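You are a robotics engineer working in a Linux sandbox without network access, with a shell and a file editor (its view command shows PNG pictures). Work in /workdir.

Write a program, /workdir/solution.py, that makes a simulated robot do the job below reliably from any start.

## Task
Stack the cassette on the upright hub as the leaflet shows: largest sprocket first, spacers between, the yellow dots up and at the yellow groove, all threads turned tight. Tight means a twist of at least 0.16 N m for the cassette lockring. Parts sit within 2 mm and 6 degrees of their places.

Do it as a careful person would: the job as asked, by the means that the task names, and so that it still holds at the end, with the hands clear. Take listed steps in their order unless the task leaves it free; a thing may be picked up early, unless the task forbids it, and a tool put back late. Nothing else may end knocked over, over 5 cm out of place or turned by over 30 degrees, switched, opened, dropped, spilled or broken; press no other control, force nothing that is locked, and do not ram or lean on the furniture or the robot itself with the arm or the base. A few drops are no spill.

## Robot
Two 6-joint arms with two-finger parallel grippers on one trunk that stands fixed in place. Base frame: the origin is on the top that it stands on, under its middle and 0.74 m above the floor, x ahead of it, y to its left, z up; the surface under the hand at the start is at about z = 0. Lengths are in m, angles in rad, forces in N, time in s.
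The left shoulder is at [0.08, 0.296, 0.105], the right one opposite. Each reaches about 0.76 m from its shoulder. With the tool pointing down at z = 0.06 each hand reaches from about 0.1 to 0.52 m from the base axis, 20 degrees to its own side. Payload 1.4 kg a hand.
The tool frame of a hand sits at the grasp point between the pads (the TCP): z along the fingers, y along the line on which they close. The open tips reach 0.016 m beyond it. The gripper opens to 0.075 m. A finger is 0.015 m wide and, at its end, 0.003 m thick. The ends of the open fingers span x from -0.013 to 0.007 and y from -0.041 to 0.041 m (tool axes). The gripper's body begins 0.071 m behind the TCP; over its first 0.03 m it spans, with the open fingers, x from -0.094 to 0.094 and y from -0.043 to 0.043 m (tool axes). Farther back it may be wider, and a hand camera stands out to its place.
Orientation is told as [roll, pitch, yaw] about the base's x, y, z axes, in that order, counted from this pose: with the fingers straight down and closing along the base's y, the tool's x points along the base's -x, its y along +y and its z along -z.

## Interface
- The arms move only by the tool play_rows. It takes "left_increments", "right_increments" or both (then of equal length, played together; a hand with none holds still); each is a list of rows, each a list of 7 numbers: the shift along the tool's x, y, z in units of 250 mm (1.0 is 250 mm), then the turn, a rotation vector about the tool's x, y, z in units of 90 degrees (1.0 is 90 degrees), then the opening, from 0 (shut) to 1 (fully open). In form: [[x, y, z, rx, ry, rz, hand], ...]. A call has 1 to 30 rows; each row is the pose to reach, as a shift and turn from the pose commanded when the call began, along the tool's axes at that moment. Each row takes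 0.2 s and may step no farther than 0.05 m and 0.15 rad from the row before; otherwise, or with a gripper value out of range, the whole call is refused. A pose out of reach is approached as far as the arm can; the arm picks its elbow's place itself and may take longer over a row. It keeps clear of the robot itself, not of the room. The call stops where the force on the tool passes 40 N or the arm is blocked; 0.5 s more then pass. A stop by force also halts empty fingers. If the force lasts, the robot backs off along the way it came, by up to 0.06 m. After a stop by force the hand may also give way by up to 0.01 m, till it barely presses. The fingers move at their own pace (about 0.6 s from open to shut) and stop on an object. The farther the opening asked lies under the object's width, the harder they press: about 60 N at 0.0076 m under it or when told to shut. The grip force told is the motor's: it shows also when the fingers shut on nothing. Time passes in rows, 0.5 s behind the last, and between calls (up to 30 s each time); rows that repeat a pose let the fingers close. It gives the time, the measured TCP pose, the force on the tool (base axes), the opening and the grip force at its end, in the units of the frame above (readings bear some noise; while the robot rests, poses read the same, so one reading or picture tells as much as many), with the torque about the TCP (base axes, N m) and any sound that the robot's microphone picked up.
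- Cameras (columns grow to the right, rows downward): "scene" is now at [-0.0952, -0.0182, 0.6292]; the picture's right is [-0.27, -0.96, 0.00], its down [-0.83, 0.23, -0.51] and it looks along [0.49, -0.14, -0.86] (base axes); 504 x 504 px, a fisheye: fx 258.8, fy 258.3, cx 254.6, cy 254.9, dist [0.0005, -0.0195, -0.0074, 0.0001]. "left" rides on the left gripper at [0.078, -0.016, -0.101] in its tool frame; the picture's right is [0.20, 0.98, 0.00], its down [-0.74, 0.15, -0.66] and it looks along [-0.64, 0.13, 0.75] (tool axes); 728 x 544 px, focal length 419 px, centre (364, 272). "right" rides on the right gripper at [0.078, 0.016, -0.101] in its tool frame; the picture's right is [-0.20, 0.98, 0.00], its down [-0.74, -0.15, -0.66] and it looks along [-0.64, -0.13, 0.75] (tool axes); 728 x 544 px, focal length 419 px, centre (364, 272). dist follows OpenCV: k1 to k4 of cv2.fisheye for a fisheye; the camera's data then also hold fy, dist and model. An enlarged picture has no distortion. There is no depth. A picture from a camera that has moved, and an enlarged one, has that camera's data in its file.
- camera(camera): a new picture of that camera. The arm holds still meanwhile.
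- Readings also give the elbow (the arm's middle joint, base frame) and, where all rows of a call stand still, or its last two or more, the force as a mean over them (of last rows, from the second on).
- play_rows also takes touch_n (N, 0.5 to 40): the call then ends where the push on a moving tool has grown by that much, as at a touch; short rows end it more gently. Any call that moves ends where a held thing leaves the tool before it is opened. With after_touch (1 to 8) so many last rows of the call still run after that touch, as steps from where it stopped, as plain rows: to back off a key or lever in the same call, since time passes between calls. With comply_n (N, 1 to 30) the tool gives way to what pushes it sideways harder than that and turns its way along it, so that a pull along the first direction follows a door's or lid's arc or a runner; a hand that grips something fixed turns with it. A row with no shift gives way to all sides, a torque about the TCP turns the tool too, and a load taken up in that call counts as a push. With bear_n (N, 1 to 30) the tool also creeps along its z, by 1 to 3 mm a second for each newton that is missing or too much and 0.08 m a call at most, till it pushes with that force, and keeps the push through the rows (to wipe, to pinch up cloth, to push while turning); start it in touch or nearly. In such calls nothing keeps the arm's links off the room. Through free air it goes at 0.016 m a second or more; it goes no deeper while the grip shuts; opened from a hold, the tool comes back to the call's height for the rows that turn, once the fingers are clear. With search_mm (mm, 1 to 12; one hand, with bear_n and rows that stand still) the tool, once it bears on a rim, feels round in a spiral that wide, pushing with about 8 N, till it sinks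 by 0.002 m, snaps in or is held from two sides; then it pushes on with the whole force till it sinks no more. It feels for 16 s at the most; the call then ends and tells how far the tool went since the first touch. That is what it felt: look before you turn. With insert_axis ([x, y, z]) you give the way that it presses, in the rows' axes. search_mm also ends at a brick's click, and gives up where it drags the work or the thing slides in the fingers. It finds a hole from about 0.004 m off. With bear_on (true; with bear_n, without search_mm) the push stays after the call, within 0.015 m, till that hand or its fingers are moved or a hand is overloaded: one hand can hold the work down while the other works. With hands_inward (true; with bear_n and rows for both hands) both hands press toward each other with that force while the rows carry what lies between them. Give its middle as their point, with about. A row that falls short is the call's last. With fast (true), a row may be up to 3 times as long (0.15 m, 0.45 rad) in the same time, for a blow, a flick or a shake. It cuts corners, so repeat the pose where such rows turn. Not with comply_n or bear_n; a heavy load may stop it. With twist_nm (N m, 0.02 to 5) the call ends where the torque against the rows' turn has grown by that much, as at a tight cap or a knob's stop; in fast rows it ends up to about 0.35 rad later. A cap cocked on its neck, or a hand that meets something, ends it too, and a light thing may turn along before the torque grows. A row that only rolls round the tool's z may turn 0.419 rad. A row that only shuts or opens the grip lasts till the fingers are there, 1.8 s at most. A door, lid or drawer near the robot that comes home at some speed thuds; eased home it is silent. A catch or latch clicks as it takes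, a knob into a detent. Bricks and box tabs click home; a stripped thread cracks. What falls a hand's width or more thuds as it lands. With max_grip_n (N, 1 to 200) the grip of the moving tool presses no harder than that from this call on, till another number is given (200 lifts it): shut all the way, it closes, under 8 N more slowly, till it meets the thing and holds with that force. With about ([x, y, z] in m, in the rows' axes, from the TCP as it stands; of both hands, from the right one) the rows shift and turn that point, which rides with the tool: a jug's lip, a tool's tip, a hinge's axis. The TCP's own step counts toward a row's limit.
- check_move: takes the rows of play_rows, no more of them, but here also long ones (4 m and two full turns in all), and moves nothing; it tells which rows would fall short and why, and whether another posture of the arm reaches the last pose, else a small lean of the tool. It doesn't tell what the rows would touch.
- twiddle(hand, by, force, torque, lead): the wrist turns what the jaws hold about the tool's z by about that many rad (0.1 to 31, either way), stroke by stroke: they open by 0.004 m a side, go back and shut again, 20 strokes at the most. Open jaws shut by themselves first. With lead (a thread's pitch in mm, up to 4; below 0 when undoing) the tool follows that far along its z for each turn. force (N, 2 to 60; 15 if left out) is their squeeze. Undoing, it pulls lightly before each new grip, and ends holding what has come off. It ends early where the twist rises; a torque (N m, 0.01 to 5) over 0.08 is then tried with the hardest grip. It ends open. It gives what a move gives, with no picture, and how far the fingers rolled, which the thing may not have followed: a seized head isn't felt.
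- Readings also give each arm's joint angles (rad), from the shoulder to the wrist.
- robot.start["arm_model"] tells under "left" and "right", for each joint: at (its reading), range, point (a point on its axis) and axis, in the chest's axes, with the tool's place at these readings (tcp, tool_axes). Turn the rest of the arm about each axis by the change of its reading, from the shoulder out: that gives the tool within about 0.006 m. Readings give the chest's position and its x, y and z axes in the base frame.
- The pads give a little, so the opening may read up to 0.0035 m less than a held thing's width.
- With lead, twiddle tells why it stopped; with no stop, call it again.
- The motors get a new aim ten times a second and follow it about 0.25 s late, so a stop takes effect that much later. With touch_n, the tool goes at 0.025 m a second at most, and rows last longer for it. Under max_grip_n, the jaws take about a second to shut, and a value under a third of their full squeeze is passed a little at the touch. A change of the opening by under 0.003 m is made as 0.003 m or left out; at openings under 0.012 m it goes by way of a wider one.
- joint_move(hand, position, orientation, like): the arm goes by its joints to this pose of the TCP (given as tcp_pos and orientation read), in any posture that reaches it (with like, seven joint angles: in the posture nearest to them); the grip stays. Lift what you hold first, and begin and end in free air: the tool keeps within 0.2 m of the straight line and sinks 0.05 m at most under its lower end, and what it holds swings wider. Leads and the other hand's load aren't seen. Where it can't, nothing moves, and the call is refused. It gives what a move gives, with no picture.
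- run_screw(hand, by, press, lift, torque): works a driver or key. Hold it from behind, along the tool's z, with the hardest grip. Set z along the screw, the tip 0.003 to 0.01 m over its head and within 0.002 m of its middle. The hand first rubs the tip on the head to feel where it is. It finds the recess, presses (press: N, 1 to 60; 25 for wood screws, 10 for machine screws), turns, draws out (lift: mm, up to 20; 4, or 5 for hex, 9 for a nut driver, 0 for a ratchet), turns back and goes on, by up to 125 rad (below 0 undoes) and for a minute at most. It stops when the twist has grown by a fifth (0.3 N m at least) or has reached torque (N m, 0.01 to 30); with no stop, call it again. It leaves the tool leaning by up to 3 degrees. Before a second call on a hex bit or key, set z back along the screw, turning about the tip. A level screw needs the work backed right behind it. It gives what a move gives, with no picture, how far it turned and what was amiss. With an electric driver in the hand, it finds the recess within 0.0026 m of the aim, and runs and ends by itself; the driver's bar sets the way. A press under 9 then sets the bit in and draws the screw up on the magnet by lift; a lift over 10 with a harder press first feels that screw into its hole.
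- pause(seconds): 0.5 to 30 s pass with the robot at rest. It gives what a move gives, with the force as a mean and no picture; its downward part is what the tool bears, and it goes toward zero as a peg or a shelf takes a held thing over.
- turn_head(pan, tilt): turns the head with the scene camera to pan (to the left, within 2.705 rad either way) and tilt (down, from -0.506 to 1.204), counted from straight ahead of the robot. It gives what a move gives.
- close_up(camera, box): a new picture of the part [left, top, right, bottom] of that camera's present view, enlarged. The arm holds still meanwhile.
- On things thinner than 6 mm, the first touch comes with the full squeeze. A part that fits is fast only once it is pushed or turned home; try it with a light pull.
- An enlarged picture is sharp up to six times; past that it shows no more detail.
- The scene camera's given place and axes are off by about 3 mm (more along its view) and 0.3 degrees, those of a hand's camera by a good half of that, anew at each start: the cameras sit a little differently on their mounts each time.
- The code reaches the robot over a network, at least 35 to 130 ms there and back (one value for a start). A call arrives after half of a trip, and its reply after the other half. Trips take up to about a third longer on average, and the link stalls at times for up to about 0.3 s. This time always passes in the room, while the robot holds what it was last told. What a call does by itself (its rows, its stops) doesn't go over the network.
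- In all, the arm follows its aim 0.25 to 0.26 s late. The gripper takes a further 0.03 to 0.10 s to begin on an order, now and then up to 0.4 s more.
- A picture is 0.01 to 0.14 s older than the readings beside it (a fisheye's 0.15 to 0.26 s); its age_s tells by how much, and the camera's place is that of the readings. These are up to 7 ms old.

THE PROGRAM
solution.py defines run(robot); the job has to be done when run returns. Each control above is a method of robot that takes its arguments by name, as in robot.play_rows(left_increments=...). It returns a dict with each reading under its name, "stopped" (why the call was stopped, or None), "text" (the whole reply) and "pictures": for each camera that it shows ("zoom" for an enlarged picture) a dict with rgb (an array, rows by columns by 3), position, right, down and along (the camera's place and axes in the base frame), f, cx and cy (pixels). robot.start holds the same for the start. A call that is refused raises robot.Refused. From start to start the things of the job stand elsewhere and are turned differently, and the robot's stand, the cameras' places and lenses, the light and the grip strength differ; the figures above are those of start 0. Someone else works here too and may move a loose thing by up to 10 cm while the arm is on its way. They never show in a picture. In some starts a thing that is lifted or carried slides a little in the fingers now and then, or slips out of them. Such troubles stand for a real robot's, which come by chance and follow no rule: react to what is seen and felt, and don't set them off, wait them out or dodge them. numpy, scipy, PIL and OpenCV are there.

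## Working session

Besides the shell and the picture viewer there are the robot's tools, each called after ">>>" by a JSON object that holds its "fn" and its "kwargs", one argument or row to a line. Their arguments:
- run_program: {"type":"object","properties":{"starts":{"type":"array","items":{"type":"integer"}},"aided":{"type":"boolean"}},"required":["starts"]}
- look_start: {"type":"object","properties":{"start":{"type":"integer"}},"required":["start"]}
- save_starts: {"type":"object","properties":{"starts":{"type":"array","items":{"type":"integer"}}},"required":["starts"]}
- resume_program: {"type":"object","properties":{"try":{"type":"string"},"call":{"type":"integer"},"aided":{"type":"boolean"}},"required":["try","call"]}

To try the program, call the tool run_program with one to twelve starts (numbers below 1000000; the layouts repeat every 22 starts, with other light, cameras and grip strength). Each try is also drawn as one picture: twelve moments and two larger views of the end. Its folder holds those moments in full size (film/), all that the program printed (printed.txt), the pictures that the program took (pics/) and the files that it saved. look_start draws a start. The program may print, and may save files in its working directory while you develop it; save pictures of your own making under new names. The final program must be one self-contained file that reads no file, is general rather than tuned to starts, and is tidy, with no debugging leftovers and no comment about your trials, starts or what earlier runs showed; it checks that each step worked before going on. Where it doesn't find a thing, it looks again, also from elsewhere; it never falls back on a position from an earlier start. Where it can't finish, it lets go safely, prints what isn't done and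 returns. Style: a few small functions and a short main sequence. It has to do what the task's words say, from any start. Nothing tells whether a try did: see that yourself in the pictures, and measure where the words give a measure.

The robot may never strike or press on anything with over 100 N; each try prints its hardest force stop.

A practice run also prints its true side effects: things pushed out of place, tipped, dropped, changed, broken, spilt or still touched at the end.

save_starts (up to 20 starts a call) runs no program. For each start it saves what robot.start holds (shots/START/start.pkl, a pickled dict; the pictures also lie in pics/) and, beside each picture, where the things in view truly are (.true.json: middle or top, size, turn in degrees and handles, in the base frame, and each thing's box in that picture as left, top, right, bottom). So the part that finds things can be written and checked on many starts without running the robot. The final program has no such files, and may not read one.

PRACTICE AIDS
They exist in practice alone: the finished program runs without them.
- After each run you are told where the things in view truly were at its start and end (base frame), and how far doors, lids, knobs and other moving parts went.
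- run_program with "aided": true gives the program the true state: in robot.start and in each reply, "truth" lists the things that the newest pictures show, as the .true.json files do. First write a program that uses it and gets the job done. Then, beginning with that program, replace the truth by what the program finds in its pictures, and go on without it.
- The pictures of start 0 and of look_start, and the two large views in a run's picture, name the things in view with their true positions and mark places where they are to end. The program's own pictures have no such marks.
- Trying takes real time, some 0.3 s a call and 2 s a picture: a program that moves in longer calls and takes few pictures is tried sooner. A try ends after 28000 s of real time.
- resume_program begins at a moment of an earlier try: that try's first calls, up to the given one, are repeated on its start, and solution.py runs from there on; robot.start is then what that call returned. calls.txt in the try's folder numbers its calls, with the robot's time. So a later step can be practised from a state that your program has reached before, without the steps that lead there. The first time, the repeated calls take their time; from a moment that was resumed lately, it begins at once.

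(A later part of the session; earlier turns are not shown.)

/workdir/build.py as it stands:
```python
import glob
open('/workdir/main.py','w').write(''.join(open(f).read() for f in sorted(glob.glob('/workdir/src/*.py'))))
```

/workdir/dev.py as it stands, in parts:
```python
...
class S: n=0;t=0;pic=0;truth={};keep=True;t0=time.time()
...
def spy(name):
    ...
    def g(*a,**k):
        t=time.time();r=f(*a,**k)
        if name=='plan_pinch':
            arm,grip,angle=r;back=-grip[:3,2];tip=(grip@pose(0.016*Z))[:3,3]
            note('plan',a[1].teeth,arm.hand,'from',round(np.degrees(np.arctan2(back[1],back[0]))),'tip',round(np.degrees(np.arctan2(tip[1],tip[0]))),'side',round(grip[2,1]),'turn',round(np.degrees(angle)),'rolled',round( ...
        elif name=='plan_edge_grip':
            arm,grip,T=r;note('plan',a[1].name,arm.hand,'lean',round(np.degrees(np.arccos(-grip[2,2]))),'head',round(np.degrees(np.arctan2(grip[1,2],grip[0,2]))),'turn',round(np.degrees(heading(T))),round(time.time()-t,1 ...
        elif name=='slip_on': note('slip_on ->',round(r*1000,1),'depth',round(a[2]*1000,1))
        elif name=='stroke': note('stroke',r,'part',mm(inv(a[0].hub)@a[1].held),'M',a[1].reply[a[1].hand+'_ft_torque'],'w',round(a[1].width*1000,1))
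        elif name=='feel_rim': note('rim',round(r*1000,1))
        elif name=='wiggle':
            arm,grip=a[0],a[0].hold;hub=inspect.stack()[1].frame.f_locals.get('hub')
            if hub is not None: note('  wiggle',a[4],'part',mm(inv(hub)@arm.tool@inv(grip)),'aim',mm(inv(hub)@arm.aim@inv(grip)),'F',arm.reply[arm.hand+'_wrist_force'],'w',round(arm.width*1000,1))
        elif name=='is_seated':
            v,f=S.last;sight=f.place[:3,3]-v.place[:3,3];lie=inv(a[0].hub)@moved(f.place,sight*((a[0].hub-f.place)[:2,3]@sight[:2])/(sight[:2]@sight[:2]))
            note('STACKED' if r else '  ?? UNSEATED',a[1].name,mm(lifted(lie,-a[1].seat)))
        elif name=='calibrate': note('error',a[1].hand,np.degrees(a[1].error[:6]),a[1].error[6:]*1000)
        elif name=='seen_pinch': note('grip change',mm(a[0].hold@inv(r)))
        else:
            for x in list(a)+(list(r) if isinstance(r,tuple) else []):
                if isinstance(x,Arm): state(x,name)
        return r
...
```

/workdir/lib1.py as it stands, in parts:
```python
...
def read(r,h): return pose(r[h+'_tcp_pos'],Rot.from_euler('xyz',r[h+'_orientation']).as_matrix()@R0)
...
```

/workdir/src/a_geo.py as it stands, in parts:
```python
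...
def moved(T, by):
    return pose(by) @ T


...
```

```bash
cd /workdir && python3 - <<'E'
s=open('dev.py').read()
s=s.replace("""            v,f=S.last;sight=f.place[:3,3]-v.place[:3,3];lie=inv(a[0].hub)@moved(f.place,sight*((a[0].hub-f.place)[:2,3]@sight[:2])/(sight[:2]@sight[:2]))""",
"""            vw,ft=S.last;sight=ft.place[:3,3]-vw.place[:3,3];lie=inv(a[0].hub)@moved(ft.place,sight*((a[0].hub-ft.place)[:2,3]@sight[:2])/(sight[:2]@sight[:2]))""")
open('dev.py','w').write(s)
E
python3 build.py; cat src/a_geo.py src/b_arm.py src/c_see.py
```

```text
"""Stacks the ten-speed cassette on its hub and turns the lockring tight."""
import contextlib
import itertools

import cv2
import numpy as np
from numpy.linalg import inv, norm
from scipy import ndimage, optimize
from scipy.spatial.transform import Rotation

X, Y, Z = np.eye(3)
RANDOM = np.random.default_rng(0)


class Trouble(Exception):
    """A step did not work."""


def retry(times, step, recover):
    """Gives what the step gives; after a trouble it recovers and tries again."""
    for _ in range(times - 1):
        try:
            return step()
        except Trouble:
            recover()
    return step()


# ---------------------------------------------------------------- poses (4 x 4, also in batches)

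def pose(place=(0, 0, 0), axes=np.eye(3)):
    place, axes = np.asarray(place, float), np.asarray(axes)
    T = np.zeros(np.broadcast_shapes(place.shape[:-1], axes.shape[:-2]) + (4, 4))
    T[..., :3, :3], T[..., :3, 3], T[..., 3, 3] = axes, place, 1
    return T


def turn(axis, angle):
    K = np.cross(np.eye(3), axis)
    angle = np.asarray(angle, float)[..., None, None]
    return pose(axes=np.eye(3) + np.sin(angle) * K + (1 - np.cos(angle)) * K @ K)


def twist(v):
    return pose(v[..., :3], Rotation.from_rotvec(v[..., 3:]).as_matrix())


def untwist(T):
    return np.concatenate([T[..., :3, 3], Rotation.from_matrix(T[..., :3, :3]).as_rotvec()], -1)


def moved(T, by):
    return pose(by) @ T


def lifted(T, height):
    return moved(T, np.multiply.outer(height, Z))


def apply(T, points):
    return points @ np.swapaxes(T[..., :3, :3], -1, -2) + T[..., None, :3, 3]


def unit(v):
    return v / (norm(v, axis=-1, keepdims=True) + 1e-12)


def heading(T):
    return np.arctan2(T[1, 0], T[0, 0])


def level(T):
    return pose(T[:3, 3]) @ turn(Z, heading(T))


def wrap(angle):
    return (angle + np.pi) % (2 * np.pi) - np.pi


def grid(*values):
    return [v.ravel() for v in np.meshgrid(*values, indexing="ij")]


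def line(start, end, step=0.02, angle=0.1):
    """The poses of a straight move, without its start."""
    v = untwist(inv(start) @ end)
    n = int(max(norm(v[:3]) / step, norm(v[3:]) / angle)) + 1
    return start @ twist(np.outer(np.arange(1, n + 1) / n, v))


# ---------------------------------------------------------------- kinematics of an arm

DOWN = pose(axes=np.diag([-1.0, 1, -1]))
FLANGE = pose([0.1663, 0, -0.044]) @ turn(Y, np.pi / 2)
UPPER_ARM, FOREARM, BEND = 0.264, np.hypot(0.245, 0.06), np.arctan2(0.06, 0.245)
LOW = np.array([-2.58, -1.536, 0.35, -1.536, -1.536, -2.059])
HIGH = np.array([2.58, 2.059, 3.054, 1.536, 1.536, 2.059])


def links(base, q):
    """The poses of upper arm, forearm, wrist and tool."""
    upper = pose(base) @ turn(Z, q[..., 0]) @ pose([0.02, 0, 0]) @ turn(Y, q[..., 1])
    fore = upper @ pose([0, 0, UPPER_ARM]) @ turn(Y, q[..., 2] - np.pi / 2)
    wrist = fore @ pose([0.245, 0, 0.06]) @ turn(Y, q[..., 3])
    return upper, fore, wrist, wrist @ pose([0.074, 0, 0]) @ turn(Z, q[..., 4]) @ turn(X, q[..., 5]) @ FLANGE


def joints(base, T):
    """The joint angles for a tool pose; out of reach they lie beyond the elbow's range."""
    W = T @ inv(FLANGE)
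    x, y, z = np.moveaxis(W[..., :3, 3] - base, -1, 0)
    swing = np.arctan2(y, x)
    M = turn(Z, -swing) @ W
    pitch = np.arctan2(-M[..., 2, 0], M[..., 0, 0])
    out, up = np.hypot(x, y) - 0.02 - 0.074 * np.cos(pitch), z + 0.074 * np.sin(pitch)
    elbow = np.arccos(np.clip((out**2 + up**2 - UPPER_ARM**2 - FOREARM**2) / (2 * UPPER_ARM * FOREARM), -1, 1))
    shoulder = np.arctan2(out, up) - np.arctan2(FOREARM * np.sin(elbow), UPPER_ARM + FOREARM * np.cos(elbow))
    return np.stack([swing, shoulder, elbow + BEND, pitch - shoulder - elbow - BEND + np.pi / 2,
                     np.arcsin(np.clip(M[..., 1, 0], -1, 1)), np.arctan2(-M[..., 1, 2], M[..., 1, 1])], -1)


class Solid:
    """An obstacle: a box with the given half sizes, rounded about its z by radius."""

    def __init__(self, place, half, radius=0.0):
        self.inverse, self.half, self.radius = inv(place), np.array(half), radius

    def gap(self, balls):
        d = abs(apply(self.inverse, balls[..., :3])) - self.half
        side = np.hypot(np.maximum(d[..., 0], 0), np.maximum(d[..., 1], 0)) - self.radius
        return (np.hypot(np.maximum(side, 0), np.maximum(d[..., 2], 0)) - balls[..., 3]).min(-1)


def post(place, radius, bottom, top):
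    return Solid(pose([place[0], place[1], (bottom + top) / 2]), [0, 0, (top - bottom) / 2], radius)


def carried(T, balls):
    centres = apply(T, balls[:, :3])
    return np.concatenate([centres, np.broadcast_to(balls[:, 3:], centres.shape[:-1] + (1,))], -1)


def gap_between(a, b):
    gaps = [(norm(a[..., :3] - ball[..., None, :3], axis=-1) - a[..., 3] - ball[..., 3:]).min(-1)
            for ball in np.moveaxis(b, -2, 0)]
    return np.min(gaps, 0)


# Balls (x, y, z, radius) that cover the links.
UPPER_BALLS = np.array([(0, 0, z, r) for z, r in ((0, 0.036), (0.041, 0.036), (0.1, 0.028), (0.15, 0.03), (0.21, 0.032), (0.264, 0.042))])
FORE_BALLS = np.array([(x, 0, 0.06, 0.038) for x in (0.03, 0.085, 0.14, 0.19, 0.245)])
WRIST_BALLS = np.array([(0.04, 0, 0.02, 0.042), (0.074, 0, 0.065, 0.042)])
HAND_BALLS = np.array([(-0.044, 0, z, 0.032) for z in (-0.125, -0.165)]
                      + [(x, y, -0.083, 0.026) for x in (-0.075, -0.043, -0.011) for y in (-0.026, 0.026)])


def camera_balls(side):
    return np.array([(0.085, -0.016 * side, -0.112, 0.026), (0.035, -0.008 * side, -0.113, 0.016)])


def finger_balls(width):
    """From the roots to the two tips."""
    plate = ((-0.081, -0.063, 0.016), (-0.042, -0.055, 0.015), (-0.005, -0.055, 0.0185), (-0.028, -0.027, 0.009),
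             (-0.004, -0.024, 0.009), (-0.008, -0.005, 0.007), (0.001, 0.009, 0.005))
    return np.array([(x, s * (width / 2 + r - 0.003), z, r) for x, z, r in plate for s in (1, -1)])


# ---------------------------------------------------------------- an arm

FULL_OPENING = 0.075
ROW_UNITS = np.repeat([0.25, np.pi / 2], 3)
ERROR_SPREAD = np.r_[np.radians([1, 0.4, 0.4, 1, 1, 5]), 0.01, 0.01, 0.01]
PARKED = {"left": (1.8, -0.3, 1.5, 0.5, 0, 0), "right": (-2.0, 0.2, 1.1, 0.6, 0, 0)}
WRIST_SLACK = np.array([0, 0, 0, 0.06, 0, 0])
TRUNK = Solid(pose(0.035 * X) @ turn(Y, -0.37), [0, 0, 0.7], 0.034)
OUT_OF_SIGHT = (-2.45, 1.0, 0.6, -1.0, 0, 0)
SHOULDER_BALLS, FINGER_BALLS = 2, len(finger_balls(0))


class Arm:
    """Takes and gives true poses: the readings are corrected by joint offsets and a shift of the base."""

    def __init__(self, robot, hand, obstacles):
        self.robot, self.hand, self.obstacles = robot, hand, obstacles
        self.side = 1 if hand == "left" else -1
        self.base = np.array([0.06, 0.3 * self.side, 0.105])
        self.error = np.zeros(9)
        self.reply = robot.start
        self.told = self.reading
        self.opening = min(self.width, FULL_OPENING)
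        self.part, self.hold, self.way_back = None, np.eye(4), None
        self.other, self.barred = None, []
        self.picture = robot.camera(camera=hand)["pictures"][hand]
        view, model = View(self.picture), finger_model(self.width)
        fingers = view.fit(model, view.slide(model, self.reading, 0.005), [0.002, 0.002, 0.002, 0.0001, 0.0001, 0.003])
        off = (inv(self.reading) @ fingers.place)[:3, 3] if fingers.share > 0.5 else np.zeros(3)
        self.mount = pose(-off) @ inv(self.reading) @ camera_pose(self.picture)

    @property
    def reading(self):
        axes = Rotation.from_euler("xyz", self.reply[self.hand + "_orientation"]).as_matrix()
        return pose(self.reply[self.hand + "_tcp_pos"], axes) @ DOWN

    @property
    def width(self):
        return self.reply[self.hand + "_gripper_width"]

    @property
    def tool(self):
        return self.corrected(self.reading)

    @property
    def aim(self):
        return self.corrected(self.told)

    @property
    def held(self):
        """The pose of the part in the hand; hold is the tool's pose in that part's frame."""
        return self.tool @ inv(self.hold)

    @property
    def lag(self):
        return self.aim @ inv(self.tool)

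    def forward(self, q):
        return links(self.base + self.error[6:], q + self.error[:6])[-1]

    def inverse(self, T):
        return joints(self.base + self.error[6:], T) - self.error[:6]

    def corrected(self, reading):
        return self.forward(joints(self.base, reading))

    def balls(self, q, width, error):
        """The balls round upper arm, forearm with wrist, camera, and hand with fingers."""
        upper, fore, wrist, tool = links(self.base + error[6:], q + error[:6])
        return (carried(upper, UPPER_BALLS), np.concatenate([carried(fore, FORE_BALLS), carried(wrist, WRIST_BALLS)], -2),
                carried(tool, camera_balls(self.side)), carried(tool, np.r_[HAND_BALLS, finger_balls(width)]))

    def body(self):
        return np.concatenate(self.balls(self.inverse(self.tool), max(self.width, self.opening), self.error))

    def room_to_robot(self, q, width, load):
        """The robot keeps clear of itself by its readings, so the arm's errors don't count here."""
        upper, fore, camera, grip = self.balls(q, width, 0 * self.error)
        grip = np.concatenate([grip, *load], -2)
        plate, whole = Solid(pose(self.base * (1, 1, 0)), [0.034, 0.093, 0.049]), np.concatenate([upper, fore, camera, grip], -2)
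        gaps = [TRUNK.gap(whole), post(self.other.base, 0.06, 0, 0.14).gap(whole), norm(fore[:, -1, :2] - self.base[:2], axis=-1) - 0.08]
        for balls, margin in ((camera, 0.002), (grip, 0.011)):
            gaps += [plate.gap(balls) - margin, gap_between(balls, upper) - margin]
        return np.min(gaps, 0)

    def room(self, q, width=None, near=()):
        """The least distance to anything, with 0.1 rad to a joint's end counting as 0.02 m.

        The fingers may touch the obstacles that are named in near."""
        q, width = np.asarray(q), width or max(self.width, self.opening)
        play = np.minimum(q - LOW, HIGH - q).min(-1)
        inside = np.minimum(q - LOW, HIGH + WRIST_SLACK - q).min(-1) > 0
        room = np.where(inside, 0.005 + np.maximum(0.15 * play, 0.05 * play), -0.01)
        if not inside.any():
            return room
        q = q[inside]
        load = [carried(self.forward(q) @ inv(self.hold), self.part.balls())] if self.part and not near else []
        whole = np.concatenate([*self.balls(q, width, self.error), *load], -2)[:, SHOULDER_BALLS:]
        spare_reach = (UPPER_ARM + FOREARM) / 8 * (q[:, 2] - BEND) ** 2
        gaps = [room[inside], spare_reach, self.room_to_robot(q, width, load)]
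        gaps += [0.06 * norm(q - barred, axis=-1) for barred in self.barred]
        gaps += [solid.gap(whole[:, :-FINGER_BALLS] if name in near else whole) for name, solid in self.obstacles()]
        if not near:
            gaps.append(gap_between(whole, self.other.body()) - 0.015)
        room[inside] = np.min(gaps, 0)
        return room

    def reachable(self, poses):
        """The joint angles for the poses; where the wrist can't bend that far, the tool leans outward."""
        for _ in range(6):
            q = self.inverse(poses)
            excess = np.maximum(q[:, 3] - HIGH[3] + 0.004, 0)
            poses = pose(poses[:, :3, 3]) @ twist(np.c_[0 * q[:, :3], polar(excess / 2, q[:, 0] - np.pi / 2)]) @ pose(axes=poses[:, :3, :3])
        return q

    def rows(self, poses, opening):
        steps = untwist(inv(self.told) @ poses) / ROW_UNITS
        return {self.hand + "_increments": [[*map(float, step), float(opening / FULL_OPENING)] for step in steps]}

    def play(self, poses, opening=None, **options):
        """Moves through the poses; gives the reason if it ended early."""
        self.opening = self.opening if opening is None else opening
        poses = links(self.base, self.reachable(np.array([*line(self.aim, poses[0], 0.048, 0.145)[:-1], *poses])))[-1]
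        for i in range(0, len(poses), 30):
            try:
                self.reply = self.robot.play_rows(**self.rows(poses[i:i + 30], self.opening), **options)
            except self.robot.Refused:
                return "refused"
            self.told = poses[i:i + 30][-1]
            reason = self.reply["stopped"] or "out of reach" * ("out of reach" in self.reply["text"])
            if reason:
                self.aim_anew()
                return reason
        return ""

    def aim_anew(self):
        """After a call that ended early, the commanded pose is set to the measured one."""
        self.told = self.reading
        if "now the measured" not in self.reply["text"]:
            with contextlib.suppress(self.robot.Refused):
                self.reply = self.robot.joint_move(hand=self.hand, position=self.reply[self.hand + "_tcp_pos"],
                                                   orientation=self.reply[self.hand + "_orientation"])

    def follow(self, poses, opening=None, **options):
        if self.play(poses, opening, **options):
            self.barred.append(self.inverse(self.tool))
            raise Trouble(f"the {self.hand} arm was held up")

    def move(self, T, step=0.02, opening=None, rest=0):
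        self.follow([*line(self.aim, T, step)] + [T] * rest, opening)

    def grip(self, opening, **options):
        self.follow([self.aim] * 2, opening, **options)

    def take(self, part, hold, way):
        """Notes the part that the tool has taken out by that way."""
        self.part, self.hold, self.way_back = part, hold, way[::-1] @ inv(hold)

    def relax(self):
        """Aims at where the tool is, so that it stops pushing."""
        self.move(self.tool)

    def settle(self, T, across=0.001, height=0.0006):
        """Aims beyond T by what the soft joints fall short of it; since they stick and slip, that may take some tries."""
        for _ in range(8):
            miss = untwist(inv(self.tool) @ T)
            if (abs(T - self.tool)[:3, 3] < (across, across, height)).all() and norm(miss[3:]) < 0.015:
                return
            if norm((self.tool - self.aim)[:3, 3] / (0.013, 0.013, 0.022)) > 1:
                raise Trouble(f"the {self.hand} hand touches something")
            self.move(self.aim @ twist(0.8 * miss), 0.01)

    def clear_ways(self, starts, ends, tight):
        """Which straight ways in joint space keep their distance; near the tight places less of it will do."""
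        clear = np.ones(len(starts), bool)
        for parts in ((0.25, 0.5, 0.75, 1), np.arange(1, 32, 2) / 32, np.arange(1, 64, 2) / 64):
            q = starts[clear, None] + (ends - starts)[clear, None] * np.array(parts)[:, None]
            need = np.min([room - 0.003 + 0.04 * norm(q - place, axis=-1) for place, room in tight], 0)
            clear[clear] = (self.room(q) > np.minimum(0.018, need)).all(-1)
            if not clear.any():
                break
        return clear

    def route(self, start, goal):
        """Grows ways from both ends till two of them can be joined."""
        tight, trees = [(end, self.room(end)) for end in (start, goal)], ([[start]], [[goal]])
        tried = np.zeros((0, 0), bool)
        for _ in range(40):
            tips = [np.array([way[-1] for way in tree]) for tree in trees]
            lengths = [np.array([norm(np.diff(way, axis=0), axis=1).sum() for way in tree]) for tree in trees]
            cost = np.add.outer(*lengths) + norm(tips[0][:, None] - tips[1], axis=-1)
            tried = np.pad(tried, [(0, now - before) for now, before in zip(cost.shape, tried.shape)])
            cost = np.where(tried, np.inf, cost * RANDOM.uniform(1, 1.3, cost.shape))
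            i, j = np.unravel_index(np.argsort(cost, None)[:80], cost.shape)
            tried[i, j] = True
            for k in np.flatnonzero(self.clear_ways(tips[0][i], tips[1][j], tight)):
                return trees[0][i[k]] + trees[1][j[k]][::-1]
            for tree, own, far in zip(trees, tips, (goal, start)):
                parents, spread = RANDOM.integers(len(tree), size=60), RANDOM.uniform(0.1, 0.7, (60, 1))
                vias = own[parents] + RANDOM.uniform(0, 0.4, (60, 1)) * (far - own[parents])
                vias += spread * (RANDOM.normal(size=(60, 6)) - [0, 0.7, 0, 0, 0, 0])
                tree += [tree[parents[k]] + [vias[k]] for k in np.flatnonzero(self.clear_ways(own[parents], vias, tight))]
        raise Trouble(f"the {self.hand} arm finds no free way")

    def travel(self, T, opening=None):
        """Goes to T round the obstacles."""
        self.opening = self.opening if opening is None else opening
        way = self.route(self.inverse(self.aim), self.inverse(T))
        poses = []
        for a, b in zip(way, way[1:]):
            if norm(b - a) > 1e-6:
                fine = self.forward(np.linspace(a, b, 101))
                steps = untwist(inv(fine[:-1]) @ fine[1:])
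                rows = np.maximum(norm(steps[:, :3], axis=1) / 0.046, norm(steps[:, 3:], axis=1) / 0.14).max() * 100
                poses += [*self.forward(np.linspace(a, b, int(rows) + 2)[1:]), self.forward(b)]
        self.follow(poses or [T])

    def rise(self):
        """Takes the fingers straight up, leaning the hand outward so that the wrist can follow."""
        T, parts = self.aim, np.arange(1, 9) / 8
        across = turn(Z, self.inverse(T)[0])[:3, 1]
        self.follow(pose(T[:3, 3] + np.outer(parts, 0.16 * Z)) @ turn(across, -0.8 * parts) @ pose(axes=T[:3, :3]))

    def park(self, posture=None):
        parked = np.array(posture or PARKED[self.hand])
        if self.inverse(self.aim)[0] * self.side < abs(parked[0]) - 0.2:
            self.travel(self.forward(parked))

    def look(self, point=None, size=None):
        """A picture from the hand's camera, enlarged to a square of that size round the point."""
        if point is None:
            picture = self.robot.camera(camera=self.hand)["pictures"][self.hand]
        else:
            picture = enlarge(self.robot, self.hand, self.picture, self.tool @ self.mount, point, size)
        axes = self.reading[:3, :3].T @ camera_pose(picture)[:3, :3]
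        return View(picture, self.tool @ pose(self.mount[:3, 3], axes))

    def vantage(self, point, toward, distance, spread=0.2, near=None):
        """A free tool pose from which the camera sees the point between the fingers, from about the direction toward."""
        n = 6000
        away = unit(unit(toward) + RANDOM.normal(0, spread, (n, 3)))
        far = distance * RANDOM.uniform(0.85, 1.5, n)
        aside = turn(Y, RANDOM.uniform(-0.08, 0.08, n)) @ turn(X, RANDOM.uniform(-0.32, -0.18, n))
        across = unit(np.cross(away, RANDOM.normal(size=(n, 3))))
        cameras = pose(point + away * far[:, None], np.stack([across, np.cross(across, away), -away], -1)) @ aside
        tools = cameras @ inv(self.mount)
        q = self.inverse(tools)
        room = self.room(q)
        near = self.inverse(self.aim if near is None else near)
        cost = norm(away - unit(toward), axis=1) + 0.5 * far / distance + 0.15 * norm(q - near, axis=1)
        sight = np.r_[point, 0] + np.c_[away * far[:, None], np.zeros(n)][:, None] * np.linspace(0.15, 1, 8)[:, None]
        cost += 40 * np.maximum(0.04 - room, 0) + 30 * np.maximum(0.05 - gap_between(sight, self.other.body()[:-FINGER_BALLS]), 0)
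        if room[cost.argmin()] < 0.015:
            raise Trouble(f"the {self.hand} camera can't get there")
        return tools[cost.argmin()]


# ---------------------------------------------------------------- fitting edge models to pictures

TINTS = {"light": [[0.33, 0.34, 0.33]], "dark": [[-0.33, -0.34, -0.33]], "yellow": [[0.5, 0.5, -1]],
         "dot": [[0, 0.7, -0.7]], "blue": [[-1, 0, 1]], "red": [[1, -1, 0]], "any": 0.7 * np.eye(3)}


def camera_pose(picture):
    u, _, v = np.linalg.svd(np.c_[picture["right"], picture["down"], picture["along"]])
    return pose(picture["position"], u @ v)


def pixels(picture, points):
    """Where points, given in the camera's axes, show in a picture."""
    xy = points[..., :2] / np.maximum(points[..., 2:], 1e-3)
    if "dist" in picture:
        r = norm(xy, axis=-1, keepdims=True) + 1e-9
        xy = xy / r * np.arctan(r) * np.polyval([*picture["dist"][::-1], 1], np.arctan(r) ** 2)
    focal, centre = np.float32([[picture["f"], picture.get("fy", picture["f"])], [picture["cx"], picture["cy"]]])
    return xy * focal + centre - 0.5


def enlarge(robot, camera, picture, place, point, size):
    seen = apply(inv(place), np.array([point]))[0]
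    shape = np.array(picture["rgb"].shape[1::-1], float)
    half = min(picture["f"] * size / norm(seen) / shape[1], 1) * shape / 2
    middle = np.clip(pixels(picture, seen) + 0.5, half, shape - half)
    box = [float(v) for v in (*(middle - half), *(middle + half))]
    return robot.close_up(camera=camera, box=box)["pictures"]["zoom"]


def sample(image, spots):
    spots = spots.astype(np.float32)
    values = cv2.remap(image, spots[..., 0], spots[..., 1], cv2.INTER_LINEAR, borderMode=cv2.BORDER_REPLICATE)
    return values.reshape(*spots.shape[:2], -1)


class View:
    """A picture and the pose of its camera."""

    def __init__(self, picture, place=None):
        self.picture, self.place = picture, camera_pose(picture) if place is None else place
        self.smooth = cv2.GaussianBlur(picture["rgb"].astype(np.float32), (0, 0), 0.8) / 255
        self.tints = {}

    def tint(self, name):
        """The dots may lie in shadow, so their tint doesn't go by brightness."""
        if name not in self.tints:
            shades = self.smooth / (self.smooth.sum(-1, keepdims=True) + 0.1) if name == "dot" else self.smooth
            self.tints[name] = shades @ np.float32(TINTS[name]).T
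        return self.tints[name]

    def pixels(self, points):
        return pixels(self.picture, apply(inv(self.place), points))

    def shows(self, spots):
        return ((spots > 2) & (spots < np.array(self.smooth.shape[1::-1]) - 3)).all(-1)

    def scale(self, T):
        return self.picture["f"] / norm(T[:3, 3] - self.place[:3, 3])

    def at_height(self, T, height):
        """T, shifted along the line of sight to that height."""
        sight = T[:3, 3] - self.place[:3, 3]
        return moved(T, sight * (height - T[2, 3]) / sight[2])

    def outline(self, edges, T):
        """The edge points that count from here, their pixels and their outward normals in the picture."""
        points, along, out = edges((inv(T) @ self.place)[:3, 3])
        spots, ahead, outside = (self.pixels(apply(T, points + 1e-4 * step)) for step in (0, along, out))
        normals = unit(ahead - spots)[:, ::-1] * [-1, 1]
        return points, spots, normals * np.sign(((outside - spots) * normals).sum(1))[:, None]

    def contrast(self, name, spots, across):
        step = sample(self.tint(name), spots - across) - sample(self.tint(name), spots + across)
        return (norm(step, axis=-1) if name == "any" else step[..., 0]) * self.shows(spots)

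    def ranked(self, model, T, poses, blur):
        """The poses near T, in the order of how well the model's edges lie on edges in the picture."""
        score = 0
        for name, edges in model:
            points, _, normals = self.outline(edges, T)
            if len(points):
                spots = pixels(self.picture, apply(np.float32(inv(self.place) @ poses), np.float32(points)))
                score += np.clip(self.contrast(name, spots, normals * max(1.5, blur * self.scale(T))), -0.05, 0.12).sum(1)
        return poses[np.argsort(-score)]

    def slide(self, model, T, reach):
        """Shifts T across the line of sight to where the model matches best."""
        shifts = np.stack(grid(*[np.linspace(-reach, reach, 41)] * 2), -1)
        return self.ranked(model, T, moved(T, shifts[norm(shifts, axis=1) <= reach] @ self.place[:3, :2].T), reach / 20)[0]

    def search(self, mark, model, T, spread):
        """Of many poses that keep the mark where it shows at T, the one that matches best."""
        sight, starts = unit(T[:3, 3] - self.place[:3, 3]), T[None]
        for size, pinned in ((1, mark), (0.3, model)):
            pivots = pose(RANDOM.choice(self.outline(pinned[0][1], T)[0], 1500))
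            depths = size * RANDOM.normal(size=1500) / norm(sight @ T[:3, :3] / spread[:3])
            turns = twist(RANDOM.normal(size=(1500, 6)) * np.r_[0.0003, 0.0003, 0.0003, size * np.array(spread[3:])])
            tries = moved(RANDOM.choice(starts, 1500) @ pivots, np.outer(depths, sight)) @ turns @ inv(pivots)
            starts = self.ranked(model, T, tries, 0.0007)[:30]
        return starts[0]

    def find(self, mark, model, guess, reach, spread):
        """Finds a mark of the model within reach of the guess, then the pose round it that fits best."""
        T = self.slide(mark, guess, reach)
        return max((self.fit(model, self.search(mark, model, T, spread), spread, T) for _ in range(4)), key=lambda fit: fit.share)

    def probe(self, name, edges, T, reach):
        """For each edge point: how far off the picture's edge lies, how that changes with T, a weight and a tolerance."""
        points, spots, normals = self.outline(edges, T)
        if not len(points):
            return np.zeros(0), np.zeros((0, 6)), np.zeros(0), np.zeros(0)
        rates = np.stack([((self.pixels(apply(T, points + 1e-4 * e)) - spots) * normals).sum(1) for e in (X, Y, Z)], 1) * 1e4
        span = int(max(3, reach * self.scale(T)))
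        steps = np.arange(-span, span + 1)
        slope = self.contrast(name, spots[:, None] + normals[:, None] * steps[:, None], normals[:, None]) / 2
        best = np.argmax(slope * (1 - 0.5 * (steps / span) ** 2), 1)
        inner = np.clip(best, 1, 2 * span - 1)
        a, b, c = (slope[np.arange(len(best)), inner + i] for i in (-1, 0, 1))
        off = steps[inner] + np.clip((a - c) / (2 * (a - 2 * b + c) - 1e-9), -1, 1)
        weight = ((best == inner) & (b > 0.008)) * np.minimum(b / 0.03, 1)
        return off, np.c_[rates, np.cross(points, rates)], weight, np.full(len(off), max(1, span / 4))

    def fit(self, model, T, spread, guess=None):
        """The pose near T at which the model fits, within about spread (m and rad, in its own axes) of the guess."""
        guess, prior = T if guess is None else guess, np.diag(1 / np.square(spread))
        for reach in np.repeat((0.002, 0.0012, 0.0007, 0.0004), 2):
            off, rates, weight, tolerance = map(np.concatenate, zip(*[self.probe(*part, T, reach) for part in model]))
            change, pull = np.zeros(6), prior @ untwist(inv(guess) @ T)
            for _ in range(5):
                trust = weight / (1 + ((off - rates @ change) / tolerance) ** 2) ** 2 / tolerance**2
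                firmness = rates.T @ (rates * trust[:, None]) + prior
                change = np.linalg.solve(firmness, rates.T @ (trust * off) - pull)
            T = T @ twist(change)
        return Fit(T, np.mean((weight > 0) & (abs(off - rates @ change) < 1)), firmness)


class Fit:
    """A fitted pose, the share of the model's edges that lie on edges in the picture, and the pose's firmness."""

    def __init__(self, place, share, firmness):
        self.place, self.share, self.firmness = place, share, firmness
```

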